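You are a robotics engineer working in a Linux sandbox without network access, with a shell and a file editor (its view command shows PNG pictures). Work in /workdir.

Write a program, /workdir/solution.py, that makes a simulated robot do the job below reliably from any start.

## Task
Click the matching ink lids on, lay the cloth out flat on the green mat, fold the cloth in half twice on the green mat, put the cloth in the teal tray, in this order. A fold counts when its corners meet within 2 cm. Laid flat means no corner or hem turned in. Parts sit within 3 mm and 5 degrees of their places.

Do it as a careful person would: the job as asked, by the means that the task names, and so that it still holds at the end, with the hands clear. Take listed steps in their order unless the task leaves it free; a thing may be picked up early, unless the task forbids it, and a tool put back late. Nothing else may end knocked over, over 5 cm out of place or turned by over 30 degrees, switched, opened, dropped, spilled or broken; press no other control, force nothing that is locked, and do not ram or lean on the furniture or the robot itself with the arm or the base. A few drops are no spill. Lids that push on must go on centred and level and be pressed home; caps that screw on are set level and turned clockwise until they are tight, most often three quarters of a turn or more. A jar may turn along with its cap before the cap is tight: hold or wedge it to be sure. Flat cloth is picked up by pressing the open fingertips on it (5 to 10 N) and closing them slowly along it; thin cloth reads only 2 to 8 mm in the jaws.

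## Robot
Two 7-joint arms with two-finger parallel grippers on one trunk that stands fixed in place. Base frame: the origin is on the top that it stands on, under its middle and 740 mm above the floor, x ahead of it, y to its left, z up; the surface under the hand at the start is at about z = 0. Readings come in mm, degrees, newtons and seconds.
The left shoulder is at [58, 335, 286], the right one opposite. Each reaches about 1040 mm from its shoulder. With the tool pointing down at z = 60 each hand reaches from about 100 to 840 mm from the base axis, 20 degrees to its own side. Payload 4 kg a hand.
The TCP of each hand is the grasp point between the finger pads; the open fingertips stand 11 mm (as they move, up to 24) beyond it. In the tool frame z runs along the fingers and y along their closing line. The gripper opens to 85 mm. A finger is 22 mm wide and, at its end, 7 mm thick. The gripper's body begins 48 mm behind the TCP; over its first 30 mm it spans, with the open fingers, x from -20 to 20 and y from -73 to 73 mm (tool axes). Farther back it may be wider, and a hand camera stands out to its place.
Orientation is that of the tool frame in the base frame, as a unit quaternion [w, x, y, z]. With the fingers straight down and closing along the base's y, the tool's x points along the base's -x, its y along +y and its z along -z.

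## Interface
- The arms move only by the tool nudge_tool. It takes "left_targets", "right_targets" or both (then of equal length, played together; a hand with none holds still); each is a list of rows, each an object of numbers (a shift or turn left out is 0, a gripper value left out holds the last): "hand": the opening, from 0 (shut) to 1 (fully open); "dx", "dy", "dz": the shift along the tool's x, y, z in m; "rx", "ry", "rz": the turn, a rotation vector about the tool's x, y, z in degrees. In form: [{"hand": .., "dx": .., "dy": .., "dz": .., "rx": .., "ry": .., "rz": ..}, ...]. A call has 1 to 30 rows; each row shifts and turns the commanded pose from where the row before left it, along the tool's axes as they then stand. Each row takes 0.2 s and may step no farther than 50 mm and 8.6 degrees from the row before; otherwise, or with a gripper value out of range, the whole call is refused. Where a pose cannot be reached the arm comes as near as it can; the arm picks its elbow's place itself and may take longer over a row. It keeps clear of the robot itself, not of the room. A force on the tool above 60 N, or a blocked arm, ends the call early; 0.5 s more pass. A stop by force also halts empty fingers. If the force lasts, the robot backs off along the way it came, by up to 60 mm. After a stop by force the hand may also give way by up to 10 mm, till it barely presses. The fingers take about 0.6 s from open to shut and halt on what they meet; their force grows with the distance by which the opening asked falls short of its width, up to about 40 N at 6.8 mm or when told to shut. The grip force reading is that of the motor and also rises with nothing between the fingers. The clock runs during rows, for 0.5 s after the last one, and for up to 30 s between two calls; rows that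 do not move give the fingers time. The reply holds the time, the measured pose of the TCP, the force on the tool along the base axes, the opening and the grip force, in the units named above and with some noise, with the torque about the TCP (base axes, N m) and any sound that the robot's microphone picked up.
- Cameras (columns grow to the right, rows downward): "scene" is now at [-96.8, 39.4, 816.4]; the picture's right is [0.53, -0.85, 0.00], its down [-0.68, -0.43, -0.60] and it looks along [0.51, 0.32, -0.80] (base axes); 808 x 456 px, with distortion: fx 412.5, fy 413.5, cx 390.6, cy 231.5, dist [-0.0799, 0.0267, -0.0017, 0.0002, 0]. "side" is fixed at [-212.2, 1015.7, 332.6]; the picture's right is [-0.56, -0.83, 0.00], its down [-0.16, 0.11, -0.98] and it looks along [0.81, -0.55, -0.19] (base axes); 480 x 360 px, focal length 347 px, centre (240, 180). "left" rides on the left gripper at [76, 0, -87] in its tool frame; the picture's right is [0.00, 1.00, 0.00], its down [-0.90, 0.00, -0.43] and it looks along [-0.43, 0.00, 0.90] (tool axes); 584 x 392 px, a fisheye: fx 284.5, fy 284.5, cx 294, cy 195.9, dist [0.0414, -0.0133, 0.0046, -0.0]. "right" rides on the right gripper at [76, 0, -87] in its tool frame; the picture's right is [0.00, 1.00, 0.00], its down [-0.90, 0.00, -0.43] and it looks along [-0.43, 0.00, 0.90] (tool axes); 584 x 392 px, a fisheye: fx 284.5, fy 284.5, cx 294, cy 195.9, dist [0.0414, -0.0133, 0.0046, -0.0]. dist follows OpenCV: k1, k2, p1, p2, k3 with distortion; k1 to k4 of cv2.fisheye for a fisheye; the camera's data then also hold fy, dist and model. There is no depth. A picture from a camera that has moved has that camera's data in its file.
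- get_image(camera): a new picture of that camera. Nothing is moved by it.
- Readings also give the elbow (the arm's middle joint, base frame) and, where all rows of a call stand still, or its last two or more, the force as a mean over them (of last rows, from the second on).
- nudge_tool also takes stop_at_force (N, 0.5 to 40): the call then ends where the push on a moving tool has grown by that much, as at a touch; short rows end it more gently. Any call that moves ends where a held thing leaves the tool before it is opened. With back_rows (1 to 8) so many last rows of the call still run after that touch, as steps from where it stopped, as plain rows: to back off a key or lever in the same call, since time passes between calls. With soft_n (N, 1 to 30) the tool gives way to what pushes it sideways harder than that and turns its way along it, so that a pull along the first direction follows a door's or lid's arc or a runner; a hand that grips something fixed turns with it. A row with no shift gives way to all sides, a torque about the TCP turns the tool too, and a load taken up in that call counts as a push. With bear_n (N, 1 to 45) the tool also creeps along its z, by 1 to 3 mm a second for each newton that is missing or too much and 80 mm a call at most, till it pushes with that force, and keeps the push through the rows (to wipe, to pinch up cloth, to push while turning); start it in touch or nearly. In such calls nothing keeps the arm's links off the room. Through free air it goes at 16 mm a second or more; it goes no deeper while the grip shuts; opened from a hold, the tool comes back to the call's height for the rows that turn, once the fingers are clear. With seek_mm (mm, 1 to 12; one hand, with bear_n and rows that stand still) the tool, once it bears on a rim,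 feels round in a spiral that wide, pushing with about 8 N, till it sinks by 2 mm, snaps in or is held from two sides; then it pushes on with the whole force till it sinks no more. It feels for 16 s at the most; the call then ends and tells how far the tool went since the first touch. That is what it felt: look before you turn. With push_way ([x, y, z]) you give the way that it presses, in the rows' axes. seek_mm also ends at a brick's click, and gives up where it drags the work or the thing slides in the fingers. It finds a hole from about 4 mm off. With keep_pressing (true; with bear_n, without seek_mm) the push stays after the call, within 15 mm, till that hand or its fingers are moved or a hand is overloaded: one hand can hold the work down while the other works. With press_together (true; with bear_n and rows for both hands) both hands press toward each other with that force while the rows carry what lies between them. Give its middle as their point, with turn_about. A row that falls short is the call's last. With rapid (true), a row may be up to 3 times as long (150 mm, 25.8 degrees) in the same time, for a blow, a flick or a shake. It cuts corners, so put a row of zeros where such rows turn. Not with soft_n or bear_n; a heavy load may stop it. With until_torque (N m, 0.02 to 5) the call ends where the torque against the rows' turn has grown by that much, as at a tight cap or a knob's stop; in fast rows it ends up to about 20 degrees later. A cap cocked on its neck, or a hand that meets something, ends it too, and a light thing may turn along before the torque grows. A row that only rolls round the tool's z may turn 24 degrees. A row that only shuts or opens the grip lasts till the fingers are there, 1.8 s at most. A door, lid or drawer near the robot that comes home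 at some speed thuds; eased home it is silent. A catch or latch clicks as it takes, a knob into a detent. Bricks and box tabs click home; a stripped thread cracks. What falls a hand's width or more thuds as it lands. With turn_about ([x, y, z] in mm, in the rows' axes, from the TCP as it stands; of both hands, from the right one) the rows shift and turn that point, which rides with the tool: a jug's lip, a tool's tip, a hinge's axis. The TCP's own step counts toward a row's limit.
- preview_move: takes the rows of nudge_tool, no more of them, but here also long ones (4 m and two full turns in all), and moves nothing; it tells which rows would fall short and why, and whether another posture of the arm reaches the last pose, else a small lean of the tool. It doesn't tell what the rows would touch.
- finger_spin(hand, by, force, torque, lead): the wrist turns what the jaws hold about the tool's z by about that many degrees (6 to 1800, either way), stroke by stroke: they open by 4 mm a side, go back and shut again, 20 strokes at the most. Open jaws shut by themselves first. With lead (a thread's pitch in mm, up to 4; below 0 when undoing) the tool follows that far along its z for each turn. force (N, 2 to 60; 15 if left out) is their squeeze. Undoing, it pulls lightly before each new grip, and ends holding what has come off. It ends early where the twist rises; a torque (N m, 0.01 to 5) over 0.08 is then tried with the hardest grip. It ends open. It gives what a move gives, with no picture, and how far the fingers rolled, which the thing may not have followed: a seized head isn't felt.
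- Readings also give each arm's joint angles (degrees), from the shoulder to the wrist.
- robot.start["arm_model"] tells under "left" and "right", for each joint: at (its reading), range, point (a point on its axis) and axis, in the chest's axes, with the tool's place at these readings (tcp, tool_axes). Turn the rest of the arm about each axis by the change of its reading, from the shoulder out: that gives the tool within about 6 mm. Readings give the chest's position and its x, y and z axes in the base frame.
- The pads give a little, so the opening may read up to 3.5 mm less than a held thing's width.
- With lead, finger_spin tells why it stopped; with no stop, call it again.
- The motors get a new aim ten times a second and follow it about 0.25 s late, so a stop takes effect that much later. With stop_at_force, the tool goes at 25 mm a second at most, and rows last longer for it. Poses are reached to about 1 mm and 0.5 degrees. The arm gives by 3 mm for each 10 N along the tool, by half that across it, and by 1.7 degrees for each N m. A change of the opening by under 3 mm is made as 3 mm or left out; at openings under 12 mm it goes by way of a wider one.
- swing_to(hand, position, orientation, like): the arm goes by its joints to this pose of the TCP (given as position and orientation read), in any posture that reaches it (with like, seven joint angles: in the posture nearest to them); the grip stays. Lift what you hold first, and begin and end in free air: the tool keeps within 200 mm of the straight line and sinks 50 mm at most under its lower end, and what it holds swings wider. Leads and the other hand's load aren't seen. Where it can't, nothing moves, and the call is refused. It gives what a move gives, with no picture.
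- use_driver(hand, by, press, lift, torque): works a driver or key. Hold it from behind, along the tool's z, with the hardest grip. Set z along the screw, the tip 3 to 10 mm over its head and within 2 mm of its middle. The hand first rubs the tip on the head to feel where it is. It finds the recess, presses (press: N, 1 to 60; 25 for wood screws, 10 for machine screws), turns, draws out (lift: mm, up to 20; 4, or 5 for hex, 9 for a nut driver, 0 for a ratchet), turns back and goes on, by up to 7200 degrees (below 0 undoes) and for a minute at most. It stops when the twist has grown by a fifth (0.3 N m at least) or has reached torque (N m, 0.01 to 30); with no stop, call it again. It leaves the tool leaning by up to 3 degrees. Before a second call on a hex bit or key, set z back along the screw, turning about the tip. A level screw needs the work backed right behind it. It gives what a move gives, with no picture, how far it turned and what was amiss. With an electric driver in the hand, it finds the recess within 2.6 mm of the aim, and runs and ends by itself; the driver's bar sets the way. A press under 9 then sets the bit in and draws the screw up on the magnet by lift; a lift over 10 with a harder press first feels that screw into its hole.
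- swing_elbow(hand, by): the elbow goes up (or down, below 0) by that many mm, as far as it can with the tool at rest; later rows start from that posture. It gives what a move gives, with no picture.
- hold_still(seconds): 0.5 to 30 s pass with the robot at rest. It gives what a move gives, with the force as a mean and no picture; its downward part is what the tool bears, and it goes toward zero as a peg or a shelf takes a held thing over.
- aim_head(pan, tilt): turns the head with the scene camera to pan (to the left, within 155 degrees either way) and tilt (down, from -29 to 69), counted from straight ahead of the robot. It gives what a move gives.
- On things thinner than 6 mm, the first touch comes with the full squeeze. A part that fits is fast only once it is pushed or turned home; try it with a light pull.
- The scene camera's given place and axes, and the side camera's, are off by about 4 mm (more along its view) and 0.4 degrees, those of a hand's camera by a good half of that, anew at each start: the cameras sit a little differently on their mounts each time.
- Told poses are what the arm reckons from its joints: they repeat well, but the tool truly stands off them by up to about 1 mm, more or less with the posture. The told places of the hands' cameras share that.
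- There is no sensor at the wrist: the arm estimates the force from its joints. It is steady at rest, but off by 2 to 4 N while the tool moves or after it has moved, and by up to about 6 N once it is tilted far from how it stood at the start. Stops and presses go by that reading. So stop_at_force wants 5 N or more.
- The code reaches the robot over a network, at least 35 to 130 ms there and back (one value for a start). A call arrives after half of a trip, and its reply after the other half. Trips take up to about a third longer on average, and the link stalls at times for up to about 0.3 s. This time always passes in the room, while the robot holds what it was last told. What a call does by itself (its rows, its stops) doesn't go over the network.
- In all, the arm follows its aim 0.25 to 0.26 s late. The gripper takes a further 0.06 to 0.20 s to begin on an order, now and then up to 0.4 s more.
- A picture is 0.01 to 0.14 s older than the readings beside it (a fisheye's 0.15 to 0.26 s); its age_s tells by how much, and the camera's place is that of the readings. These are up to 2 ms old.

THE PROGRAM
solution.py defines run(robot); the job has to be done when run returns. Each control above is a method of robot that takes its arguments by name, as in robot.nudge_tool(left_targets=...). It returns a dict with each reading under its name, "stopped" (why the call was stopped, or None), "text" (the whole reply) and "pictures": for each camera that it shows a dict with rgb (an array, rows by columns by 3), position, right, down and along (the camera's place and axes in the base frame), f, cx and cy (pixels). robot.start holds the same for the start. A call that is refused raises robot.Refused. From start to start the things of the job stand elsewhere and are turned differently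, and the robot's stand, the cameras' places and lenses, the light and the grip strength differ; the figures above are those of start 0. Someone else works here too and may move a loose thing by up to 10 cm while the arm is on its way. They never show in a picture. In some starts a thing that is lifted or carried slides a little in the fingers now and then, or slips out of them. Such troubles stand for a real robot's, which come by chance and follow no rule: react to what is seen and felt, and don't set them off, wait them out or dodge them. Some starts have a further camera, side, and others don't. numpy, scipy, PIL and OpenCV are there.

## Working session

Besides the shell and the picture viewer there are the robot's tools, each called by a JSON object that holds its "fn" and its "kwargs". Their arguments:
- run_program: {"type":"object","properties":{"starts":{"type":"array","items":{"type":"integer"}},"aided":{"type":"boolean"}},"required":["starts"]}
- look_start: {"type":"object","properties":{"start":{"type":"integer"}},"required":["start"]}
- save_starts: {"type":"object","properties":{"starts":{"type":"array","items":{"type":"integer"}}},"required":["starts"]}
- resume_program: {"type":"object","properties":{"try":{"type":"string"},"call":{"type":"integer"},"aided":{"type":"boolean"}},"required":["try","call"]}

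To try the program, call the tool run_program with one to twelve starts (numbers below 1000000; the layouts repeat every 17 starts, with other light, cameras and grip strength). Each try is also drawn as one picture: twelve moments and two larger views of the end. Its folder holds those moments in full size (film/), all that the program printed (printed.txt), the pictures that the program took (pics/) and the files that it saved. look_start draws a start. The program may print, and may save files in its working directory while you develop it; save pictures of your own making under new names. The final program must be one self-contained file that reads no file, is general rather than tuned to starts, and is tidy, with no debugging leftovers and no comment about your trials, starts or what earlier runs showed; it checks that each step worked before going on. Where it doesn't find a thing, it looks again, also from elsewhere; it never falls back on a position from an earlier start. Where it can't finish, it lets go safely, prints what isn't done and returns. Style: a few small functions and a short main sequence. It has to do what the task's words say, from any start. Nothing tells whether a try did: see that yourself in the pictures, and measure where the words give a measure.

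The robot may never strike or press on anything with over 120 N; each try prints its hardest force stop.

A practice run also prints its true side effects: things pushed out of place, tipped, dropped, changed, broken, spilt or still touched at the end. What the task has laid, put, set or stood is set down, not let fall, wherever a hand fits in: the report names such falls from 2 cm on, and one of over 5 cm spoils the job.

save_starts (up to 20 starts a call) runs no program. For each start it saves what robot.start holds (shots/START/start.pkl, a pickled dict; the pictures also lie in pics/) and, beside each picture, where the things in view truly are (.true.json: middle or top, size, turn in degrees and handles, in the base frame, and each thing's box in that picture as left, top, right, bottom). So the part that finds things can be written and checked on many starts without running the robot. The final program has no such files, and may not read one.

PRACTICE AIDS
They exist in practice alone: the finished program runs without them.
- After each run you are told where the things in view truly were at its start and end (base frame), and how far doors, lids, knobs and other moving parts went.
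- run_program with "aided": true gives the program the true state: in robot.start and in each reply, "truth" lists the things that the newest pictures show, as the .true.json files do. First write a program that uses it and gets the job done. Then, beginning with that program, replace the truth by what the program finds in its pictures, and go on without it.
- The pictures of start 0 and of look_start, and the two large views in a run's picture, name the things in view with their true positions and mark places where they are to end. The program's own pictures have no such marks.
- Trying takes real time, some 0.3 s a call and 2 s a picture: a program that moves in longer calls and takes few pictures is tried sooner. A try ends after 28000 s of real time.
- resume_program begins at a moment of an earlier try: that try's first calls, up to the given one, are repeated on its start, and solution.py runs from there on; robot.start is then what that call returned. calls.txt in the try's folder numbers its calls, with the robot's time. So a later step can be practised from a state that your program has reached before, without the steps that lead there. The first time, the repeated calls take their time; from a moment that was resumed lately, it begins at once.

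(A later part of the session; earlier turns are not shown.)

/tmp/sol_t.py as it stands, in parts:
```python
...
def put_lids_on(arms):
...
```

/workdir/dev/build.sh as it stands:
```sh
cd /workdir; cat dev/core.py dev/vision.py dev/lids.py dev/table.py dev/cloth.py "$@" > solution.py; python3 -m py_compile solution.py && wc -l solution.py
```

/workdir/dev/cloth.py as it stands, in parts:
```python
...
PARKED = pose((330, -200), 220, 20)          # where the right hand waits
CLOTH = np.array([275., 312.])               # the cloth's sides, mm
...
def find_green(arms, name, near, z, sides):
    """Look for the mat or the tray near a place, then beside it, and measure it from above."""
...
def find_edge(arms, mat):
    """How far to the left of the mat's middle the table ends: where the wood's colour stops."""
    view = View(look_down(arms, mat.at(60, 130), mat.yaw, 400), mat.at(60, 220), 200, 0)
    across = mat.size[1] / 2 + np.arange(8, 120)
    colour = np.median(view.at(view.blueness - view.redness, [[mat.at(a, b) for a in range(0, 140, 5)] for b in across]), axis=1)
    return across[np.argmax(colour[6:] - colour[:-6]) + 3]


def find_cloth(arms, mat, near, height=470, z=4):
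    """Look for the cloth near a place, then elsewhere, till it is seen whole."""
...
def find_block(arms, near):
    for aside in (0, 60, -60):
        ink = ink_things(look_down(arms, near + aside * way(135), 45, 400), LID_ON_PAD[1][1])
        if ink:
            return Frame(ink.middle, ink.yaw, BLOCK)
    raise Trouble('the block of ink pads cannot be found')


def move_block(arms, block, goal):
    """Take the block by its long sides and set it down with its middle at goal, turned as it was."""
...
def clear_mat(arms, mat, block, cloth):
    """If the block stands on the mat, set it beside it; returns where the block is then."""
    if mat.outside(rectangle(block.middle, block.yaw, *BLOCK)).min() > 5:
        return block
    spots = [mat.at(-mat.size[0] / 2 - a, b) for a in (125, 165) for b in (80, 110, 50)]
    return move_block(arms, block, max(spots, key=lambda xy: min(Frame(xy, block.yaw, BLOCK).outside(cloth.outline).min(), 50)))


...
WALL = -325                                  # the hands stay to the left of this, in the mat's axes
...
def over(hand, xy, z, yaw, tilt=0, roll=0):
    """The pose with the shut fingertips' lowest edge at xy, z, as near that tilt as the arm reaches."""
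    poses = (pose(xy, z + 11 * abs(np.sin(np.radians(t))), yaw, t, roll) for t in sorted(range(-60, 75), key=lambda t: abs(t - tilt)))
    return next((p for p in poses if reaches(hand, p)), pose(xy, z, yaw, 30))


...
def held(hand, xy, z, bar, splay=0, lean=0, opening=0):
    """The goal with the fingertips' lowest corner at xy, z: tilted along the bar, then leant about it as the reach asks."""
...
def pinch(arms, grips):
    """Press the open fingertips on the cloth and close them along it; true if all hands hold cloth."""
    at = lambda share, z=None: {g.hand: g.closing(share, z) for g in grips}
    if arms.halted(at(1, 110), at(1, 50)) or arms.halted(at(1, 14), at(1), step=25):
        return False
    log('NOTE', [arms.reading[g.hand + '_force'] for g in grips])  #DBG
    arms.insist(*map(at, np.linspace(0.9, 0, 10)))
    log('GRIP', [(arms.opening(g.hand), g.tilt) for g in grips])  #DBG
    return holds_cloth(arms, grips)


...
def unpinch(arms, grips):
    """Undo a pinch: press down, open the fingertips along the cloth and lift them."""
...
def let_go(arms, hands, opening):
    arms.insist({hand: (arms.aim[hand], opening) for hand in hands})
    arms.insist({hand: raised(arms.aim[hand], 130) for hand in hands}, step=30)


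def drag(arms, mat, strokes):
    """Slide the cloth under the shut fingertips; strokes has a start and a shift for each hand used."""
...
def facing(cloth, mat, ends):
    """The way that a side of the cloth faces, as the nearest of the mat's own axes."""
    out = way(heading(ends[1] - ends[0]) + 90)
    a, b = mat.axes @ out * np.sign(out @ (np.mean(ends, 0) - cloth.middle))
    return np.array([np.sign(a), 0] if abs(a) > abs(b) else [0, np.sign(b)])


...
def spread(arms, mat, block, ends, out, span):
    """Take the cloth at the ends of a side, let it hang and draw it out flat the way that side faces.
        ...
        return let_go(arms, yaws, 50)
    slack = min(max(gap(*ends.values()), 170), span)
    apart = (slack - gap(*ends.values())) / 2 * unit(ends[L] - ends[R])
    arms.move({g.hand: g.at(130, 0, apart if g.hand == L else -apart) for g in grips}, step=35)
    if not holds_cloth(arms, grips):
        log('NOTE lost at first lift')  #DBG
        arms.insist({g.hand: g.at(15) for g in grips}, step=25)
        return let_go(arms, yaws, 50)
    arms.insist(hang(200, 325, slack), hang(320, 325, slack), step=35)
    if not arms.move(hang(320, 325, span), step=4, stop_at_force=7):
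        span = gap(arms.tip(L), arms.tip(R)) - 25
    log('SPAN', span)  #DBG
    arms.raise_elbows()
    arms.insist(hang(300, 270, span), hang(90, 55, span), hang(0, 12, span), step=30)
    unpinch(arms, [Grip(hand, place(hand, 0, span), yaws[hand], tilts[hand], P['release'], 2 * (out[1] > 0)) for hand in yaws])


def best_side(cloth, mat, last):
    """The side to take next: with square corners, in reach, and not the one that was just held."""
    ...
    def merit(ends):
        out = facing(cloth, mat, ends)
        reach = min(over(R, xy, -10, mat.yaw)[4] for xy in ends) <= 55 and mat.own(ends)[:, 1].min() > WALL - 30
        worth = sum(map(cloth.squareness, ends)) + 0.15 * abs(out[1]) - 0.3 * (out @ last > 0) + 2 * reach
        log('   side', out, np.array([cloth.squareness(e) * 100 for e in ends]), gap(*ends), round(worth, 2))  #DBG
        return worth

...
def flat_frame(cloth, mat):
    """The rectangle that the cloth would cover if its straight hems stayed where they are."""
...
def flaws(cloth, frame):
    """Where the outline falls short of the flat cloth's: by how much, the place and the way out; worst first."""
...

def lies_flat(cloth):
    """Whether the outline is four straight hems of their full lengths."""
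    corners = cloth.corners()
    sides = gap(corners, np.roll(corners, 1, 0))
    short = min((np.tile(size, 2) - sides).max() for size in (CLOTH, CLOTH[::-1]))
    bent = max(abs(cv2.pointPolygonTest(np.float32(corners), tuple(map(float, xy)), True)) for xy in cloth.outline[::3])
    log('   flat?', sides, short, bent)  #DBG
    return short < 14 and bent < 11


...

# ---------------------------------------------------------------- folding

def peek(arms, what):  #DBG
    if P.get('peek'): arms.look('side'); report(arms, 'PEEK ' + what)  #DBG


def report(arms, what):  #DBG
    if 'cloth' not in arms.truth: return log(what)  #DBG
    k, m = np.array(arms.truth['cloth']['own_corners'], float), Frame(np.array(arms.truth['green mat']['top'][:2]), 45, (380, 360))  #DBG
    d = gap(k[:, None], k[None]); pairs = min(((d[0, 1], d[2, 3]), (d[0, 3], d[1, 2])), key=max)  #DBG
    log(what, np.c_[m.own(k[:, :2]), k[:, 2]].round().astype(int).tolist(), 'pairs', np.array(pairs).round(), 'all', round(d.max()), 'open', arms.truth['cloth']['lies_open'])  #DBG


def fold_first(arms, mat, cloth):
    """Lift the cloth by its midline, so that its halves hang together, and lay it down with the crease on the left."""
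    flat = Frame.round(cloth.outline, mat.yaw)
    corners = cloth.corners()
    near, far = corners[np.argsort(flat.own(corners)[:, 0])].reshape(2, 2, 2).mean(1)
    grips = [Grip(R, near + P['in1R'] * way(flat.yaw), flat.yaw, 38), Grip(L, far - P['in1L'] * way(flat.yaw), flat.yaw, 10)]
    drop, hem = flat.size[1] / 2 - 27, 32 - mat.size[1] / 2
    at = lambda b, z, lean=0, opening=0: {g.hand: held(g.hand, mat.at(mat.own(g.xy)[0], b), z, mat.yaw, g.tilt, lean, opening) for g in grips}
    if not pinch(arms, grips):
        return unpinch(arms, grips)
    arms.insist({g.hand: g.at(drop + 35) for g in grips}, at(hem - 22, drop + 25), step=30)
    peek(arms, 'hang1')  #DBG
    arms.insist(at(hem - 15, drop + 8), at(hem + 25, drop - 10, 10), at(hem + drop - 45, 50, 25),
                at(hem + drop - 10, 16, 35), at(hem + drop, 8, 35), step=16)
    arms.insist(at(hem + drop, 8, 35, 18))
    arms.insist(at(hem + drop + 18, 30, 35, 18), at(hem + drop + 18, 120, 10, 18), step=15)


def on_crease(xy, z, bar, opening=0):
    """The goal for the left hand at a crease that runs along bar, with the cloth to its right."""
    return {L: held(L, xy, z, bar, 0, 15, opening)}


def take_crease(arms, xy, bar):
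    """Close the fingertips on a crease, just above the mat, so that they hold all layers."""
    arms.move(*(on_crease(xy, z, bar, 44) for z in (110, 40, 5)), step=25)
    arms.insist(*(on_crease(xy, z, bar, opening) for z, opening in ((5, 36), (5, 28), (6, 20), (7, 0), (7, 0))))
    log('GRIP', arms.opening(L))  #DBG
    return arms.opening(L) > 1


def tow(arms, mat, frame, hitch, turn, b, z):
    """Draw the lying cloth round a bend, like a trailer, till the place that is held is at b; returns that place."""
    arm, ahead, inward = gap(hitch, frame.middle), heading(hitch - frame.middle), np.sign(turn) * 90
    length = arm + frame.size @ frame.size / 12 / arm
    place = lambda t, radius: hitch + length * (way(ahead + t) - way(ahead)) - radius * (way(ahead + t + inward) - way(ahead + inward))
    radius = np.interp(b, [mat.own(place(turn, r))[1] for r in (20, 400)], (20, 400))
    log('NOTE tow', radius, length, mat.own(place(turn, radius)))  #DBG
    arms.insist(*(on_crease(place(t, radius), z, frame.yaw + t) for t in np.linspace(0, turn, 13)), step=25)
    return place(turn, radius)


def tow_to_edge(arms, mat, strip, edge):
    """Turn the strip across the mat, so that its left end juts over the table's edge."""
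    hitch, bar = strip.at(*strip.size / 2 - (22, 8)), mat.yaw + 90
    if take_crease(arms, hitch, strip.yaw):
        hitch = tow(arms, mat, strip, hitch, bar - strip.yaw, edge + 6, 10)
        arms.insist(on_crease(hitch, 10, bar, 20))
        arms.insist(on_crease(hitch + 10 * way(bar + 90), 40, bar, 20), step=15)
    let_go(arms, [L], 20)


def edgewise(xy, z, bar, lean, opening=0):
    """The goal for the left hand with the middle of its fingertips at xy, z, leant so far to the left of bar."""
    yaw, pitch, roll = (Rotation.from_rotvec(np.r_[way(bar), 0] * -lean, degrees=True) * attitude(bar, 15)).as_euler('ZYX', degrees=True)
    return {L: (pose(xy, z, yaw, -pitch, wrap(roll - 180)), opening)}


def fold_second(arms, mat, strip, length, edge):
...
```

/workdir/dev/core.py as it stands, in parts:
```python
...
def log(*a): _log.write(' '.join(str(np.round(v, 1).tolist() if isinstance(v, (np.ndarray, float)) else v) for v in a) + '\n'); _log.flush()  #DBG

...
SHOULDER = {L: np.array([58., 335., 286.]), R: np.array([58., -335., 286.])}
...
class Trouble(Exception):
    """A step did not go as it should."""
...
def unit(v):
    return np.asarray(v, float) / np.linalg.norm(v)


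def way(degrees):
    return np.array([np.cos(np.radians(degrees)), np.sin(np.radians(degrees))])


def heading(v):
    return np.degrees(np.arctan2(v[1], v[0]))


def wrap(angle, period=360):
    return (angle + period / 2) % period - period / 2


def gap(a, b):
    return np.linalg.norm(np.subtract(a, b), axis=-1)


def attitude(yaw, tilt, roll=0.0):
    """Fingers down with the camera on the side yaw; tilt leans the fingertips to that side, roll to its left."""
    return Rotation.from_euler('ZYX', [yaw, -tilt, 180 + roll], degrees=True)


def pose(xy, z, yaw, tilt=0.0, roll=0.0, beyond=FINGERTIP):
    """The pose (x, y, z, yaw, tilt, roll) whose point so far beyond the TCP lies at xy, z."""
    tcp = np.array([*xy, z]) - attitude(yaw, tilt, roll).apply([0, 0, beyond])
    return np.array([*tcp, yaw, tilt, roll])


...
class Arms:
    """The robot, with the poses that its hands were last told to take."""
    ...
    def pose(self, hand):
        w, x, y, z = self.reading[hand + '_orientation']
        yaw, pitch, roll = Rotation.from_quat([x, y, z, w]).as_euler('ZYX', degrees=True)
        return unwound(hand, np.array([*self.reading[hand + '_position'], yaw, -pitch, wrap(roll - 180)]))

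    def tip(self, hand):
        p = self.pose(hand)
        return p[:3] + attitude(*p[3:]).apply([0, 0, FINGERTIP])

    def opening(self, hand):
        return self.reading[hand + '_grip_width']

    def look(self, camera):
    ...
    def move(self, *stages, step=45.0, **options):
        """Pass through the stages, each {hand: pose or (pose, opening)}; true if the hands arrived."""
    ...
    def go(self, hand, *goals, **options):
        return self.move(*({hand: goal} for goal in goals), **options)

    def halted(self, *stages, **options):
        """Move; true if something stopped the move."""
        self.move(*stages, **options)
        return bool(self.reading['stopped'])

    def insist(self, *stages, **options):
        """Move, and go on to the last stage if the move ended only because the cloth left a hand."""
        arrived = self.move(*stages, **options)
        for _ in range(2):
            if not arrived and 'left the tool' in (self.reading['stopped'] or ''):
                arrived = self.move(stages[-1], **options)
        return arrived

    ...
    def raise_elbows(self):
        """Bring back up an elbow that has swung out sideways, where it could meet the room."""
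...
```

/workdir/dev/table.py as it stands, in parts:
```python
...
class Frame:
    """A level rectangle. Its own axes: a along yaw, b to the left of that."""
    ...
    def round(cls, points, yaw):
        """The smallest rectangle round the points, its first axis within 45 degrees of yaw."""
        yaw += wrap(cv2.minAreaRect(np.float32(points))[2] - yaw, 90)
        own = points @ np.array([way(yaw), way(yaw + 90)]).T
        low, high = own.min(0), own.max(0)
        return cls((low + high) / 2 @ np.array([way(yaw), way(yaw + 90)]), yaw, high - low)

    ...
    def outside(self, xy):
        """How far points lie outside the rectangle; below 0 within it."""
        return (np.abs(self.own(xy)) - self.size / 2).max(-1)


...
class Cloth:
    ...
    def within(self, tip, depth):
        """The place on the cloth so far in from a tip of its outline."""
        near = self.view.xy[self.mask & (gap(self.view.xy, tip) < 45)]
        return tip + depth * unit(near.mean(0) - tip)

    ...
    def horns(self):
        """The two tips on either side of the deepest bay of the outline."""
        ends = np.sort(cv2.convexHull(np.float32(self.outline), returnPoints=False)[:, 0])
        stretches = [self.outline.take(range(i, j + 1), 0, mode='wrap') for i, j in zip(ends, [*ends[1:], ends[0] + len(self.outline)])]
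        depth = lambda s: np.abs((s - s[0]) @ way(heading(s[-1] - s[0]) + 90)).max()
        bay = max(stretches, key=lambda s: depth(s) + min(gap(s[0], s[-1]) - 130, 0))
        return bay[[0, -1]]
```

```bash
cd /workdir; cp dev/cloth.py dev/cloth_093.py; python3 - <<'EOF'
s=open('dev/cloth.py').read()
def sub(a,b):
    global s
    assert s.count(a)==1,(s.count(a),a)
    s=s.replace(a,b)
def cut(a,b,new):
    global s
    i=s.index(a); j=s.index(b,i) if b else len(s)
    s=s[:i]+new+s[j:]
sub("arms.halted(at(1, 14), at(1), step=25)","arms.halted(at(1, 25), at(1, 8), at(1, -2), at(1), step=26)")
sub("""    arms.insist(hang(200, 325, slack), hang(320, 325, slack), step=35)
    if not arms.move(hang(320, 325, span), step=4, stop_at_force=7):
        span = gap(arms.tip(L), arms.tip(R)) - 25
    log('SPAN', span)  #DBG
    arms.raise_elbows()
    arms.insist(hang(300, 270, span), hang(90, 55, span), hang(0, 12, span), step=30)
""","""    run_up = P['runup'] if out[1] > 0 else 320
    arms.insist(hang(200, 325, slack), hang(run_up, 325, slack), step=35)
    if not arms.move(hang(run_up, 325, span), step=4, stop_at_force=13):
        span = gap(arms.tip(L), arms.tip(R)) - 12
    log('SPAN', span)  #DBG
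    peek(arms, 'hang')  #DBG
    arms.raise_elbows()
    arms.insist(hang(run_up - 20, 270, span), hang(run_up - 230, 55, span), hang(0, 12, span), step=30)
""")
sub("reach = min(over(R, xy, -10, mat.yaw)[4] for xy in ends) <= 55 and mat.own(ends)[:, 1].min() > WALL - 30",
    "reach = gap(ends, SHOULDER[R][:2]).min() < 980 and mat.own(ends)[:, 1].min() > WALL - 30")
cut("def lies_flat(cloth):","# ---------------------------------------------------------------- folding",'''def lies_flat(cloth, frame):
    """Whether the outline follows the flat cloth's all the way round."""
    log('   flat?', -frame.outside(cloth.outline).min(), frame.outside(cloth.outline).max())  #DBG
    return np.abs(frame.outside(cloth.outline)).max() < 8.5


def place_for(frame, mat):
    """Where on the mat the flat cloth belongs: at its near right corner, which both hands reach best."""
    return Frame(mat.at(*(frame.size - mat.size) / 2 + (22, 20)), mat.yaw, frame.size)


def in_place(cloth, mat):
    own = mat.own(cloth.corners())
    return mat.outside(cloth.outline).max() < -5 and np.sort(own[:, 0])[1] < -145


def slide(arms, mat, cloth, frame, b):
    """Pull the cloth by its left or right hem till its middle is at b; what is tucked under behind rolls out."""
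    side = 1 if b > mat.own(frame.middle)[1] else -1
    goal = Frame(mat.at(mat.own(place_for(frame, mat).middle)[0], b), mat.yaw, frame.size)
    own, strokes = frame.own(cloth.outline), {}
    for hand, end in ((R, -1), (L, 1)):
        cornered = gap(own, frame.size / 2 * (end, side)).min() < 12
        a, hem = own[np.argmax(side * own[:, 1] - 3 * np.abs(end * own[:, 0] - frame.size[0] / 2 + (25 if cornered else 65)))]
        start = frame.at(a, hem - side * 18)
        strokes[hand] = (start, goal.at(a, side * (frame.size[1] / 2 - 18)) - start)
    log('SLIDE', side, round(b), [(mat.own(s[0]).round().tolist(), (s[1] @ mat.axes.T).round().tolist()) for s in strokes.values()])  #DBG
    drag(arms, mat, strokes)


def smooth(arms, mat, cloth):
    """Slide the cloth off the mat and back on either side, so that the mat's edges turn out tucked hems."""
    for slides_left in range(P['rounds'], -1, -1):
        if cloth.area < 0.62 * CLOTH.prod() or mat.outside(cloth.middle) > 0:
            break
        frame = flat_frame(cloth, mat)
        flat, b = lies_flat(cloth, frame), mat.own(frame.middle)[1]
        log('FLAWS', mat.own(frame.middle), frame.yaw - mat.yaw, frame.size, [(round(f[0]), frame.own(frame.middle + f[2]).round().astype(int).tolist()) for f in flaws(cloth, frame)])  #DBG
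        if flat and in_place(cloth, mat):
            return cloth, True
        beyond = (mat.size[1] - frame.size[1]) / 2 + 54
        if flat or b > beyond - 25:
            slide(arms, mat, cloth, frame, mat.own(place_for(frame, mat).middle)[1])
        elif slides_left > 1:
            slide(arms, mat, cloth, frame, beyond if b < -30 else -beyond)
        else:
            break
        cloth = find_cloth(arms, mat, mat.middle)
    return cloth, False


def lay_flat(arms, mat, block, cloth):
    out = np.zeros(2)
    for _ in range(P['passes']):
        if cloth.area < 0.42 * CLOTH.prod():
            side = cloth.horns()
            ends, span = [cloth.within(end, 22) for end in side], P['span1']
            out = facing(cloth, mat, side)
        else:
            side = best_side(cloth, mat, out)
            out = facing(cloth, mat, side)
            along = unit(side[1] - side[0])
            inward = way(heading(along) + 90)
            ends = side + P['inset'] * inward + [18 * along, -18 * along]
            span = CLOTH[int(gap(*side) > 290 or out[0] != 0)] - 36 - P['slack']
        log('PASS', out, [mat.own(e).round().tolist() for e in ends])  #DBG
        spread(arms, mat, block, ends, out, span)
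        cloth, flat = smooth(arms, mat, find_cloth(arms, mat, mat.at(-10, 50 * out[1]) if out[1] else mat.at(-390, -170)))
        if flat:
            return cloth
    raise Trouble('the cloth does not lie flat')


''')
cut("def on_crease(",None,'''def on_crease(xy, z, bar, opening=0):
    """The goal for the left hand at a crease that runs along bar, with the cloth to its right."""
    return {L: held(L, xy, z, bar, 0, 15, opening)}


def take_crease(arms, xy, bar):
    """Close the fingertips on a crease, just above the mat, so that they hold all layers."""
    arms.move(on_crease(xy, 110, bar, 44), on_crease(xy, 36, bar, 44))
    if arms.move(on_crease(xy, 5, bar, 44), step=5, stop_at_force=14):
        arms.insist(*(on_crease(xy, z, bar, opening) for z, opening in ((5, 36), (5, 28), (6, 20), (7, 0), (7, 0))))
    else:
        arms.go(L, (arms.aim[L] + [0, 0, 4, 0, 0, 0], 0))
    log('GRIP', arms.opening(L))  #DBG
    return arms.opening(L) > 1


def leave_crease(arms):
    here = arms.aim[L]
    arms.insist({L: (here + [0, 0, 2, 0, 0, 0], 20)})
    arms.insist({L: here + np.r_[11 * way(here[3] + 90), 25, 0, 0, 0]}, {L: here + np.r_[8 * way(here[3] + 90), 90, 0, 0, 0]}, step=15)


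def bend(mat, frame, hitch, turn, b, z):
    """The stages that draw the lying cloth round a bend, like a trailer, so that the place held ends at b."""
    arm, ahead, inward = gap(hitch, frame.middle), heading(hitch - frame.middle), np.sign(turn) * 90
    length = arm + frame.size @ frame.size / 12 / arm
    place = lambda t, radius: hitch + length * (way(ahead + t) - way(ahead)) - radius * (way(ahead + t + inward) - way(ahead + inward))
    radius = np.interp(b, [mat.own(place(turn, r))[1] for r in (20, 400)], (20, 400))
    log('NOTE tow', radius, length, mat.own(place(turn, radius)))  #DBG
    return [on_crease(place(t, radius), z, frame.yaw + t) for t in np.linspace(0, turn, 13)], place(turn, radius)


def tow_to_edge(arms, mat, strip, edge):
    """Turn the strip across the mat, so that its leading end juts over the table's edge."""
    hitch, bar = strip.at(*strip.size / 2 - (22, 8)), mat.yaw + 90
    if take_crease(arms, hitch, strip.yaw):
        stages, end = bend(mat, strip, hitch, bar - strip.yaw, edge + 6, 10)
        arms.move(*stages, on_crease(mat.at(mat.own(end)[0], edge + 6), 10, bar), step=25)
    leave_crease(arms)


def edgewise(xy, z, bar, lean, opening=0):
    """The goal for the left hand with the middle of its fingertips at xy, z, leant so far to the left of bar."""
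    yaw, pitch, roll = (Rotation.from_rotvec(np.r_[way(bar), 0] * -lean, degrees=True) * attitude(bar, 15)).as_euler('ZYX', degrees=True)
    return {L: (pose(xy, z, yaw, -pitch, wrap(roll - 180)), opening)}


def fold_second(arms, mat, strip, edge):
    """Take both layers of the jutting end by their faces and turn it over like a page."""
    out, bar, length = way(strip.yaw), strip.yaw - 90, strip.size[0]
    right = strip.at(*(0, P['grip2']) - strip.size / 2)
    along = lambda b: right + out * (b - mat.own(right)[1]) / (out @ mat.axes[1])
    at = lambda b, z=0, opening=38, lean=85: edgewise(along(b), z, bar, lean, opening)
    arms.move(at(edge + 55, 150, lean=40), at(edge + 50, 40), at(edge + 45), at(edge + 14))
    arms.move(at(edge - 12), step=2, stop_at_force=6)
    touched = mat.own(arms.tip(L)[:2])[1]
    log('NOTE touch', touched, edge, arms.reading[L + '_force'], arms.reading['stopped'])  #DBG
    start = along(touched + 6)
    right = right + (touched - edge) * out
    depth = length - gap(start, right)
    goal = right + (depth + P['short']) * out
    arms.insist(at(touched + 6), *(at(touched + 6, 0, opening) for opening in (25, 15, 0, 0)))
    log('GRIP', arms.opening(L), 'depth', depth)  #DBG
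    if arms.opening(L) < 1:
        arms.move(at(edge + 50), at(edge + 55, 150, lean=40))
        return
    page = lambda t: edgewise(goal + (start - goal) * (1 + np.cos(np.pi * t)) / 2, P['z2'] * t + P['apex'] * length * np.sin(np.pi * t), bar, 85 - (85 + P['lean2']) * t)
    if arms.halted(*map(page, np.linspace(0, 1, 13)[1:]), step=18):
        return let_go(arms, [L], 18)
    peek(arms, 'over')  #DBG
    leave = lambda back, z, lean=-P['lean2']: edgewise(goal - back * out, z, bar, lean, 18)
    arms.insist(leave(0, P['z2'] + 5))
    arms.insist(leave(25, P['z2'] + 9), leave(30, 120, -30), step=15)


def is_rectangle(cloth, size, tolerance):
    """Whether the outline has four straight sides of these lengths."""
    corners = cloth.corners()
    sides = gap(corners, np.roll(corners, 1, 0))
    off = min((sides - np.tile(sizes, 2) for sizes in (size, size[::-1])), key=lambda d: np.abs(d).max())
    bent = max(abs(cv2.pointPolygonTest(np.float32(corners), tuple(map(float, xy)), True)) for xy in cloth.outline[::3])
    log('VERDICT', size, sides, off, bent, gap(corners[0], corners[2]) - gap(corners[1], corners[3]), cloth.area / CLOTH.prod() * 100)  #DBG
    return max(np.abs(off).max(), bent) < tolerance


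def as_strip(cloth, mat, size):
    """The rectangle of the once folded cloth, with the crease on its left; its leading end may be out of sight."""
    seen = max((Frame.round(cloth.outline, mat.yaw + turn) for turn in (0, 90)), key=lambda frame: frame.size[0])
    jutting = mat.own(cloth.outline)[:, 1].max() > mat.size[1] / 2 + 12
    if is_rectangle(cloth, np.array([seen.size[0] if jutting else size[0], size[1]]), P['tol1']):
        return Frame(seen.at((size[0] - seen.size[0]) / 2 * jutting, 0), seen.yaw, (size[0] if jutting else seen.size[0], seen.size[1]))


def fold_twice(arms, mat, edge, cloth):
    """Fold the flat cloth; returns the packet, or None if a fold went wrong."""
    size = Frame.round(cloth.outline, mat.yaw).size / (1, 2)
    fold_first(arms, mat, cloth)
    near = mat.at(-30, -80)
    for _ in range(6):
        cloth = find_cloth(arms, mat, near, 400, 6)
        if cloth.area < 0.4 * CLOTH.prod() and mat.outside(cloth.outline).max() < 0:
            cloth = find_cloth(arms, mat, cloth.middle, 330, 8)
            report(arms, 'STAGE PACKET'); arms.look('side')  #DBG
            return Frame.round(cloth.outline, mat.yaw) if is_rectangle(cloth, size / (2, 1), P['tol2']) else None
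        report(arms, 'STAGE STRIP')  #DBG
        strip = as_strip(cloth, mat, size)
        if not strip:
            return None
        size, near = np.array([strip.size[0], size[1]]), mat.at(-70, 70)
        jut = mat.own(strip.at(size[0] / 2, 0))[1] - edge
        log('NOTE strip', strip.yaw - mat.yaw, strip.size, jut)  #DBG
        if abs(strip.yaw - mat.yaw - 90) < 10 and 15 < jut < 36:
            fold_second(arms, mat, strip, edge)
        else:
            tow_to_edge(arms, mat, strip, edge)


# ---------------------------------------------------------------- into the tray

def slide_into_tray(arms, mat, tray, packet):
    """Take the packet by its second crease and draw it, lying, over the rim like a sledge."""
    nose, bar = packet.at(0, packet.size[1] / 2 - 8), tray.yaw - 90
    if take_crease(arms, nose, packet.yaw):
        stages = []
        if tray.outside(nose) > 60:
            stages, nose = bend(mat, packet, nose, bar - packet.yaw, mat.own(tray.middle)[1], 18)
        way_in = [(a, z) for a, z in ((-170, 30), (-140, 48), (-40, 48), (15, 35)) if a > tray.own(nose)[0] - 20] + [(38, 16)]
        arms.move(*stages, *(on_crease(tray.at(a, 0), z, bar) for a, z in way_in), step=18)
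    leave_crease(arms)


def put_in_tray(arms, mat, packet):
    for _ in range(4):
        tray = find_green(arms, 'tray', mat.at(300, 0), 26, (170, 270))
        slide_into_tray(arms, mat, tray, packet)
        near, yaw = arms.tip(L)[:2], arms.aim[L][3]
        cloth = find_cloth(arms, mat, near - 50 * way(yaw + 90), 380, 10)
        report(arms, 'STAGE TRAY'); arms.look('side')  #DBG
        log('NOTE tray', tray.outside(cloth.outline).max())  #DBG
        is_rectangle(cloth, packet.size, 0)  #DBG
        if tray.outside(cloth.outline).max() < 0:
            return
        packet = Frame.round(cloth.outline, yaw)
    raise Trouble('the cloth is not in the tray')
''')
open('dev/cloth.py','w').write(s)
open('dev/m2.py','w').write('''

# ---------------------------------------------------------------- the job

P = {}
def run(robot):
    arms = Arms(robot)
    pick = lambda *v: v[arms.rng.integers(len(v))]
    P.update(passes=6, rounds=6, inset=18, opening=46, slack=pick(6, 14), tilt=25, release=60, peek=True, in1R=20, in1L=14, runup=410, span1=pick(235, 260),
             short=pick(19, 24), grip2=pick(36, 56), z2=17, lean2=45, apex=0.37, tol1=16, tol2=22)
    P['show'] = ('slack', 'span1', 'short', 'grip2')
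    log('PARAM', P)
    try:
        arms.move({L: pose((450, 420), 260, 20), R: PARKED})
        ink = put_lids_on(arms)
        log('STAGE LIDS', arms.reading['time_s'])
        mat = find_green(arms, 'mat', way(45) * 850, 2, (300, 460))
        edge = find_edge(arms, mat)
        home = find_block(arms, ink.middle)
        cloth = find_cloth(arms, mat, mat.at(-300, -130), 430, 8)
        block = clear_mat(arms, mat, home, cloth)
        for _ in range(2):
            cloth = lay_flat(arms, mat, block, cloth)
            report(arms, 'STAGE FLAT')
            packet = fold_twice(arms, mat, edge, cloth)
            if packet:
                break
            cloth = find_cloth(arms, mat, mat.middle)
        else:
            raise Trouble('the cloth is not folded')
        put_in_tray(arms, mat, packet)
        if block is not home:
            move_block(arms, find_block(arms, block.middle), home.middle)
        log('STAGE DONE', arms.reading['time_s'])
    except Trouble as t:
        log('FAILED', t, arms.reading['time_s'])
''')
EOF
bash dev/build.sh dev/m2.py; grep -n "picture\|STAGE" runs/088_start8/log.txt runs/089_start8/log.txt runs/090_start8/log.txt runs/091_start8/log.txt runs/086_start8/log.txt runs/087_start8/log.txt| cut -c1-110
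```

```text
1206 solution.py
runs/088_start8/log.txt:1:[1] picture scene [[875.0, 466.0, 5.0], [687.0, 266.0, 10.0], [681.0, 269.0, 5.0], [
runs/088_start8/log.txt:3:[3] picture left [[875.0, 466.0, 5.0], [687.0, 266.0, 10.0], [681.0, 269.0, 5.0], [8
runs/088_start8/log.txt:6:[5] picture left [[875.0, 466.0, 5.0], [687.0, 266.0, 10.0], [681.0, 269.0, 5.0], [8
runs/088_start8/log.txt:9:[7] picture left [[875.0, 466.0, 5.0], [687.0, 266.0, 10.0], [681.0, 269.0, 5.0], [8
runs/088_start8/log.txt:12:[9] picture left [[875.0, 466.0, 5.0], [687.0, 266.0, 10.0], [681.0, 269.0, 5.0], [
runs/088_start8/log.txt:15:[11] picture left [[875.0, 466.0, 5.0], [687.0, 266.0, 10.0], [681.0, 269.0, 5.0], 
runs/088_start8/log.txt:17:[13] picture left [[875.0, 466.0, 5.0], [687.0, 266.0, 10.0], [681.0, 269.0, 5.0], 
runs/088_start8/log.txt:19:STAGE STRIP [[116, -164, 5], [-158, -173, 10], [-161, -166, 5], [114, -158, 3]] pai
runs/088_start8/log.txt:31:[22] picture left [[506.0, 674.0, -6.0], [703.0, 484.0, 9.0], [701.0, 476.0, 5.0], 
runs/088_start8/log.txt:33:STAGE TOWED [[2, 244, -6], [7, -30, 9], [0, -34, 5], [1, 240, -6]] pairs [4.0, 9.0]
runs/088_start8/log.txt:45:[31] picture left [[720.0, 457.0, 3.0], [703.0, 483.0, 3.0], [701.0, 477.0, 3.0], [
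runs/088_start8/log.txt:47:STAGE PACKET [[0, -61, 3], [6, -30, 3], [1, -33, 3], [5, -46, 6]] pairs [16.0, 6.0]
runs/088_start8/log.txt:55:[36] picture side [[769.0, 517.0, 6.0], [785.0, 525.0, 4.0], [779.0, 529.0, 3.0], [
runs/088_start8/log.txt:61:[41] picture left [[892.0, 640.0, 8.0], [907.0, 648.0, 7.0], [905.0, 652.0, 5.0], [
runs/088_start8/log.txt:62:STAGE TRAY [[251, -53, 8], [267, -58, 7], [269, -54, 5], [261, -56, 10]] pairs [10.
runs/088_start8/log.txt:63:[42] picture side [[892.0, 640.0, 8.0], [907.0, 648.0, 7.0], [905.0, 652.0, 5.0], [
runs/089_start8/log.txt:1:[1] picture scene [[506.0, 674.0, -6.0], [703.0, 484.0, 9.0], [701.0, 476.0, 5.0], [
runs/089_start8/log.txt:3:[3] picture left [[506.0, 674.0, -6.0], [703.0, 484.0, 9.0], [701.0, 476.0, 5.0], [5
runs/089_start8/log.txt:5:STAGE TOWED [[2, 244, -6], [7, -30, 9], [0, -34, 5], [1, 240, -6]] pairs [4.0, 9.0] 
runs/089_start8/log.txt:13:[8] picture side [[714.0, 460.0, 25.0], [703.0, 483.0, 5.0], [701.0, 476.0, 3.0], [
runs/089_start8/log.txt:15:[9] picture left [[714.0, 461.0, 25.0], [703.0, 483.0, 5.0], [701.0, 476.0, 3.0], [
runs/089_start8/log.txt:17:[11] picture side [[716.0, 451.0, 4.0], [703.0, 483.0, 4.0], [701.0, 476.0, 3.0], [
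runs/089_start8/log.txt:19:[12] picture left [[716.0, 451.0, 4.0], [703.0, 483.0, 4.0], [701.0, 476.0, 3.0], [
runs/089_start8/log.txt:23:[16] picture left [[719.0, 452.0, 3.0], [703.0, 483.0, 3.0], [701.0, 476.0, 3.0], [
runs/089_start8/log.txt:25:STAGE PACKET [[-4, -64, 3], [6, -30, 3], [0, -34, 3], [4, -48, 8]] pairs [18.0, 7.0
runs/089_start8/log.txt:27:[17] picture side [[719.0, 452.0, 3.0], [703.0, 483.0, 3.0], [701.0, 476.0, 3.0], [
runs/090_start8/log.txt:1:[1] picture scene [[506.0, 674.0, -6.0], [703.0, 484.0, 9.0], [701.0, 476.0, 5.0], [
runs/090_start8/log.txt:3:[3] picture left [[506.0, 674.0, -6.0], [703.0, 484.0, 9.0], [701.0, 476.0, 5.0], [5
runs/090_start8/log.txt:5:STAGE TOWED [[2, 244, -6], [7, -30, 9], [0, -34, 5], [1, 240, -6]] pairs [4.0, 9.0] 
runs/090_start8/log.txt:13:[8] picture side [[700.0, 471.0, 25.0], [702.0, 484.0, 6.0], [701.0, 476.0, 3.0], [
runs/090_start8/log.txt:15:[9] picture left [[700.0, 471.0, 25.0], [702.0, 484.0, 7.0], [701.0, 476.0, 3.0], [
runs/090_start8/log.txt:17:[11] picture side [[703.0, 462.0, 6.0], [703.0, 485.0, 5.0], [701.0, 476.0, 3.0], [
runs/090_start8/log.txt:19:[12] picture left [[703.0, 462.0, 7.0], [703.0, 485.0, 5.0], [701.0, 476.0, 3.0], [
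runs/090_start8/log.txt:23:[16] picture left [[706.0, 464.0, 6.0], [703.0, 484.0, 5.0], [701.0, 476.0, 3.0], [
runs/090_start8/log.txt:25:STAGE PACKET [[-5, -46, 6], [7, -30, 5], [0, -34, 3], [3, -31, 9]] pairs [17.0, 8.0
runs/090_start8/log.txt:27:[17] picture side [[706.0, 464.0, 6.0], [703.0, 484.0, 5.0], [701.0, 476.0, 3.0], [
runs/091_start8/log.txt:1:[1] picture scene [[506.0, 674.0, -6.0], [703.0, 484.0, 9.0], [701.0, 476.0, 5.0], [
runs/091_start8/log.txt:3:[3] picture left [[506.0, 674.0, -6.0], [703.0, 484.0, 9.0], [701.0, 476.0, 5.0], [5
runs/091_start8/log.txt:5:STAGE TOWED [[2, 244, -6], [7, -30, 9], [0, -34, 5], [1, 240, -6]] pairs [4.0, 9.0] 
runs/091_start8/log.txt:14:[8] picture side [[686.0, 490.0, 35.0], [703.0, 484.0, 6.0], [701.0, 476.0, 3.0], [
runs/091_start8/log.txt:16:[9] picture left [[686.0, 490.0, 35.0], [703.0, 484.0, 5.0], [701.0, 476.0, 3.0], [
runs/091_start8/log.txt:18:[11] picture side [[701.0, 475.0, 26.0], [703.0, 484.0, 9.0], [701.0, 476.0, 4.0], 
runs/091_start8/log.txt:20:[12] picture left [[701.0, 475.0, 26.0], [703.0, 484.0, 9.0], [701.0, 476.0, 4.0], 
runs/091_start8/log.txt:24:[16] picture left [[709.0, 465.0, 6.0], [704.0, 472.0, 4.0], [701.0, 476.0, 3.0], [
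runs/091_start8/log.txt:26:STAGE PACKET [[-2, -47, 6], [-1, -39, 4], [0, -34, 3], [4, -35, 8]] pairs [9.0, 6.0
runs/091_start8/log.txt:28:[17] picture side [[709.0, 465.0, 6.0], [704.0, 472.0, 4.0], [701.0, 476.0, 3.0], [
runs/086_start8/log.txt:1:[1] picture scene [[863.0, 468.0, 3.0], [673.0, 279.0, 7.0], [448.0, 496.0, 3.0], [6
runs/086_start8/log.txt:3:[3] picture left [[863.0, 468.0, 3.0], [673.0, 279.0, 7.0], [448.0, 496.0, 3.0], [63
runs/086_start8/log.txt:5:STAGE [[109, -154, 3], [-159, -153, 7], [-165, 159, 3], [109, 163, 3]] pairs [268.0,
runs/086_start8/log.txt:12:[8] picture side [[906.0, 434.0, 22.0], [704.0, 249.0, 15.0], [697.0, 251.0, 22.0],
runs/086_start8/log.txt:15:[10] picture side [[875.0, 467.0, 5.0], [687.0, 266.0, 10.0], [681.0, 269.0, 5.0], 
runs/086_start8/log.txt:20:[14] picture left [[875.0, 466.0, 5.0], [687.0, 266.0, 10.0], [681.0, 269.0, 5.0], 
runs/086_start8/log.txt:22:STAGE STRIP [[116, -164, 5], [-158, -173, 10], [-161, -166, 5], [114, -158, 3]] pai
runs/086_start8/log.txt:29:[18] picture side [[753.0, 555.0, 5.0], [731.0, 280.0, 9.0], [723.0, 278.0, 4.0], [
runs/086_start8/log.txt:32:[20] picture side [[661.0, 708.0, 5.0], [656.0, 434.0, 9.0], [649.0, 430.0, 5.0], [
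runs/086_start8/log.txt:35:[22] picture side [[503.0, 678.0, -21.0], [667.0, 471.0, 8.0], [664.0, 464.0, 4.0],
runs/086_start8/log.txt:40:[26] picture left [[517.0, 679.0, -27.0], [667.0, 472.0, 8.0], [664.0, 464.0, 4.0],
runs/086_start8/log.txt:41:STAGE TOWED [[13, 240, -27], [-27, -13, 8], [-35, -16, 4], [12, 237, -26]] pairs [3
runs/086_start8/log.txt:42:[27] picture side [[517.0, 679.0, -27.0], [667.0, 472.0, 8.0], [664.0, 464.0, 4.0],
runs/087_start8/log.txt:1:[1] picture scene [[875.0, 466.0, 5.0], [687.0, 266.0, 10.0], [681.0, 269.0, 5.0], [
runs/087_start8/log.txt:3:[3] picture left [[875.0, 466.0, 5.0], [687.0, 266.0, 10.0], [681.0, 269.0, 5.0], [8
runs/087_start8/log.txt:5:STAGE STRIP [[116, -164, 5], [-158, -173, 10], [-161, -166, 5], [114, -158, 3]] pair
runs/087_start8/log.txt:12:[7] picture side [[731.0, 645.0, 5.0], [739.0, 370.0, 9.0], [732.0, 366.0, 4.0], [7
runs/087_start8/log.txt:15:[9] picture side [[507.0, 673.0, -5.0], [704.0, 482.0, 9.0], [702.0, 474.0, 5.0], [
runs/087_start8/log.txt:20:[13] picture left [[507.0, 672.0, -5.0], [704.0, 482.0, 9.0], [702.0, 474.0, 5.0], 
runs/087_start8/log.txt:21:STAGE TOWED [[1, 242, -5], [6, -32, 9], [-1, -36, 5], [1, 238, -5]] pairs [4.0, 9.0
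runs/087_start8/log.txt:22:[14] picture side [[507.0, 672.0, -5.0], [704.0, 482.0, 9.0], [702.0, 474.0, 5.0], 
```

```bash
cd /workdir; cat > dev/w10.py <<'EOF'


P = dict(passes=6, rounds=6, inset=18, opening=46, slack=10, tilt=25, release=60, peek=False, in1R=20, in1L=14, runup=410, span1=250,
             short=21, grip2=40, z2=17, lean2=45, apex=0.37, tol1=16, tol2=22)
def run(robot):
    arms = Arms(robot); arms.look('scene')
    mat = find_green(arms, 'mat', way(45) * 850, 2, (300, 460))
    edge = find_edge(arms, mat)
    cloth, flat = smooth(arms, mat, find_cloth(arms, mat, mat.middle))
    report(arms, 'STAGE FLAT')
    packet = fold_twice(arms, mat, edge, cloth)
    put_in_tray(arms, mat, packet)
EOF
bash dev/build.sh dev/w10.py
```

```text
1182 solution.py
```

{"fn": "resume_program", "kwargs": {"try": "082_start6", "call": 58, "aided": true}}

```text
start 6: the program crashed; ended at 260 s after 55 calls; force stops 0; side effects: none; picture: runs/094_start6/film.png
truly, at the start (base frame, mm): ink pad block middle [422.0, 308.0, 13.0], turned -132.0 degrees; red ink pad lid middle [294.0, 296.0, 8.0], turned -1.0 degrees; green ink pad lid middle [398.0, 469.0, 8.0], turned -170.0 degrees; blue ink pad lid middle [345.0, 378.0, 8.0], turned -127.0 degrees; cloth middle [510.0, 174.0, 19.0], its own corners [[578.0, 130.0, 1.0], [493.0, 73.0, 1.0], [384.0, 180.0, 1.0], [574.0, 274.0, 2.0]], 32% lying open; green mat top [677.0, 500.0, 2.0], turned -135.0 degrees; cloth tray top [897.0, 734.0, 4.0], turned -132.0 degrees
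truly, at the end (base frame, mm): ink pad block middle [422.0, 308.0, 13.0], turned -132.0 degrees; red ink pad lid middle [294.0, 296.0, 8.0], turned -1.0 degrees; green ink pad lid middle [398.0, 469.0, 8.0], turned -170.0 degrees; blue ink pad lid middle [345.0, 378.0, 8.0], turned -127.0 degrees; cloth middle [713.0, 428.0, 6.0], its own corners [[871.0, 459.0, 3.0], [672.0, 279.0, 4.0], [679.0, 283.0, 3.0], [840.0, 509.0, 3.0]], 53% lying open; green mat top [677.0, 500.0, 2.0], turned -135.0 degrees; cloth tray top [897.0, 734.0, 4.0], turned -132.0 degrees; teal tray middle [897.0, 734.0, 13.0], turned -132.0 degrees
Traceback (most recent call last):
  File "solution.py", line 1182, in run
    put_in_tray(arms, mat, packet)
    ~~~~~~~~~~~^^^^^^^^^^^^^^^^^^^
  File "solution.py", line 1161, in put_in_tray
    slide_into_tray(arms, mat, tray, packet)
    ~~~~~~~~~~~~~~~^^^^^^^^^^^^^^^^^^^^^^^^^
  File "solution.py", line 1148, in slide_into_tray
    nose, bar = packet.at(0, packet.size[1] / 2 - 8), tray.yaw - 90
                ^^^^^^^^^
AttributeError: 'NoneType' object has no attribute 'at'
```

```bash
cd /workdir; d=$(ls -d runs/* | tail -1); echo $d; grep -v "^\[\|^   green\|resync" $d/log.txt | cut -c1-260; grep -o "stopped in.\{80\}" $d/log.txt; python3 dev/stage.py ${d:5:3} 225 '   cloth' XXX - 240
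```

```text
runs/094_start6
   cloth [-64.1, -36.9] 102 False [[-187.7, -170.7], [69.9, -194.5], [71.8, 117.3], [-206.2, 112.6]]
   cloth [-65.2, -36.7] 102 True [[-191.1, -166.6], [68.6, -194.7], [71.5, 118.2], [-206.4, 113.5]]
   flat? 22.5 4.2
FLAWS [-67.4, -38.2] -0.6 [275.0, 312.0] [(26, [-1, -1]), (-1, [-1, 1]), (-1, [1, 0]), (-2, [0, 1]), (-2, [1, -1]), (-2, [-1, 0]), (-3, [0, -1]), (-4, [1, 1])]
SLIDE 1 77 [([-178.0, 101.0], [37.0, 115.0]), ([47.0, 101.0], [36.0, 114.0])]
   cloth [-33.2, 56.1] 93 True [[-140.5, -86.1], [103.4, -87.6], [106.2, 197.7], [-169.6, 195.1]]
   flat? 25.7 5.1
FLAWS [-34.5, 67.3] -0.8 [275.0, 312.0] [(25, [0, 1]), (23, [-1, -1]), (19, [-1, 1]), (14, [1, 1]), (0, [0, -1]), (-2, [1, 0]), (-3, [-1, 0]), (-3, [1, -1])]
SLIDE -1 -3 [([-110.0, -69.0], [7.0, -72.0]), ([77.0, -73.0], [7.0, -69.0])]
   cloth [-29.9, 4.2] 104 True [[110.5, -154.5], [108.1, 163.8], [-173.0, 158.0], [-168.3, -119.9]]
   flat? 16.0 10.0
FLAWS [-31.2, 5.1] 0.5 [275.0, 312.0] [(20, [-1, -1]), (-2, [1, 0]), (-2, [-1, 0]), (-2, [0, 1]), (-4, [-1, 1]), (-4, [1, -1]), (-5, [1, 1]), (-7, [0, -1])]
SLIDE -1 -77 [([-102.0, -142.0], [0.0, -74.0]), ([82.0, -139.0], [0.0, -76.0])]
   cloth [-26.4, -69.7] 103 True [[106.8, -231.9], [110.8, 86.3], [-163.9, 89.0], [-168.7, -185.7]]
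   flat? 19.6 7.9
FLAWS [-27.9, -70.9] -0.7 [275.0, 312.0] [(25, [-1, -1]), (-1, [1, 0]), (-2, [-1, 0]), (-3, [0, 1]), (-3, [1, -1]), (-4, [0, -1]), (-5, [1, 1]), (-5, [-1, 1])]
SLIDE 1 77 [([-139.0, 71.0], [-3.0, 144.0]), ([86.0, 70.0], [-3.0, 146.0])]
   cloth [-26.9, 51.0] 97 True [[-158.6, -97.7], [119.3, -88.7], [108.3, 197.7], [-169.6, 195.1]]
   flat? 20.2 5.5
FLAWS [-26.3, 59.3] 1.9 [275.0, 312.0] [(17, [0, 1]), (13, [1, 1]), (7, [-1, 1]), (0, [0, -1]), (0, [-1, -1]), (-3, [1, 0]), (-3, [1, -1]), (-4, [-1, 0])]
SLIDE -1 -3 [([-135.0, -81.0], [-8.0, -60.0]), ([91.0, -75.0], [-8.0, -66.0])]
   cloth [-28.0, 2.6] 105 True [[-165.3, -157.1], [111.5, -155.5], [111.3, 162.7], [-167.7, 161.2]]
   flat? -0.9 8.4
FLAWS [-28.1, 4.4] -0.3 [275.0, 312.0] [(-2, [0, 1]), (-3, [1, 0]), (-3, [-1, 0]), (-4, [-1, -1]), (-5, [-1, 1]), (-6, [1, 1]), (-6, [1, -1]), (-6, [0, -1])]
STAGE FLAT [[110, -157, 3], [-163, -153, 9], [-166, 162, 3], [112, 160, 9]] pairs [274.0, 278.0] all 422 open 1.0
NOTE [[-3.4, -4.1, 14.1], [-2.7, -3.0, 14.3]]
GRIP [(5.9, np.float64(38.0)), (5.2, np.float64(10.0))]
   cloth [-23.0, -80.9] 55 True [[-160.9, -152.4], [105.2, -167.8], [116.9, 6.1], [-160.0, 2.4]]
STAGE STRIP [[108, -166, 3], [-160, -153, 4], [-152, -155, 3], [122, -109, 3]] pairs [59.0, 8.0] all 285 open 0.5
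VERDICT [283.3, 161.9] [154.9, 266.6, 174.3, 276.9] [-7.1, -16.7, 12.3, -6.4] 11.2 4.7 54.6
```

View /tmp/a.png

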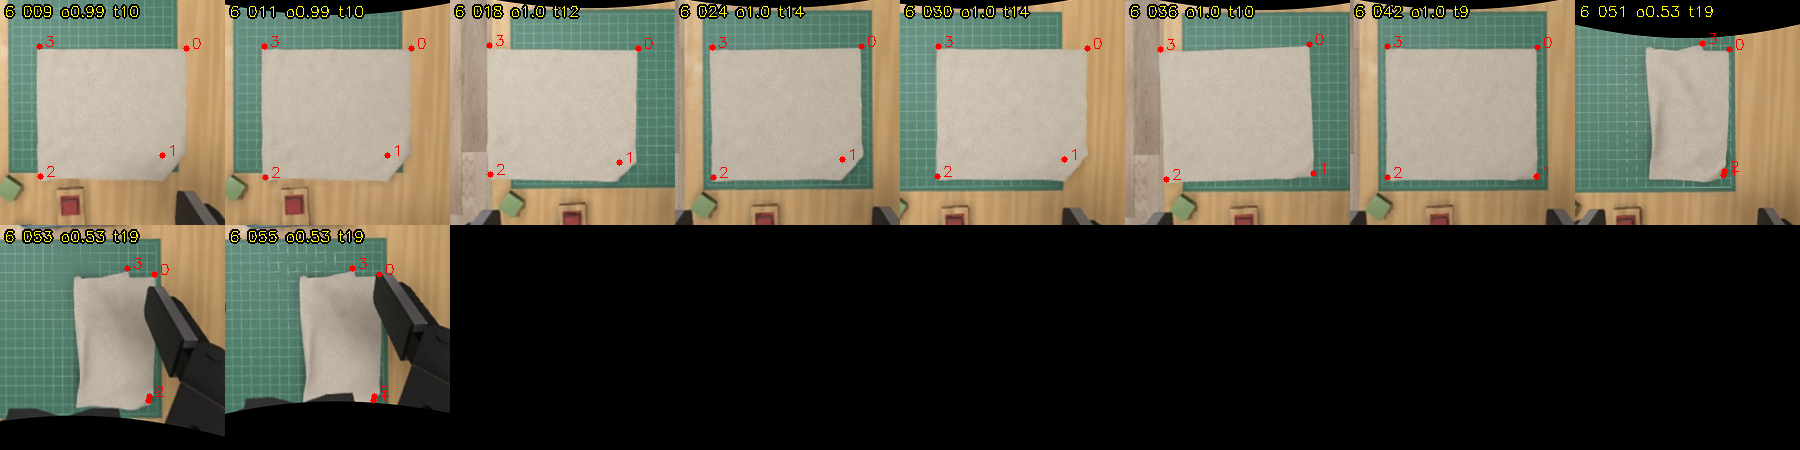

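```bash
cd /workdir; python3 - <<'EOF'
s=open('dev/cloth.py').read()
def sub(a,b):
    global s
    assert s.count(a)==1,(s.count(a),a)
    s=s.replace(a,b)
sub("    return np.abs(frame.outside(cloth.outline)).max() < 8.5","    outside = frame.outside(cloth.outline)\n    return outside.min() > -8 and outside.max() < 16")
i=s.index("    drop, hem = flat.size[1] / 2 - 27"); j=s.index("def on_crease(")
s=s[:i]+'''    drop = flat.size[1] / 2 - 27
    crease = drop + 32 - mat.size[1] / 2
    at = lambda b, z, lean=0, opening=0: {g.hand: held(g.hand, mat.at(mat.own(g.xy)[0], crease + b), z, mat.yaw, g.tilt, lean, opening) for g in grips}
    if not pinch(arms, grips):
        return unpinch(arms, grips)
    arms.insist({g.hand: g.at(drop + 35) for g in grips}, at(-280, drop + 25), step=30)
    peek(arms, 'hang1')  #DBG
    arms.insist(at(-150, drop - 18, 10), at(-75, 60, 25), at(-25, 18, 35), at(0, 8, 35), step=18)
    arms.insist(at(0, 8, 35, 18))
    arms.insist(at(18, 30, 35, 18), at(18, 120, 10, 18), step=15)


'''+s[j:]
open('dev/cloth.py','w').write(s)
EOF
sed -i 's/peek=False/peek=True/' dev/w10.py
bash dev/build.sh dev/w10.py; sed -n 96,106p runs/094_start6/calls.txt | cut -c1-100
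```

```text
1183 solution.py
96 215.1 s nudge_tool
97 217.3 s nudge_tool
98 218.3 s nudge_tool
99 222.6 s nudge_tool
100 222.7 s get_image
101 227.6 s nudge_tool
102 229.8 s nudge_tool
103 238.6 s nudge_tool
104 242.6 s nudge_tool
105 246.6 s nudge_tool
106 248.7 s nudge_tool
```

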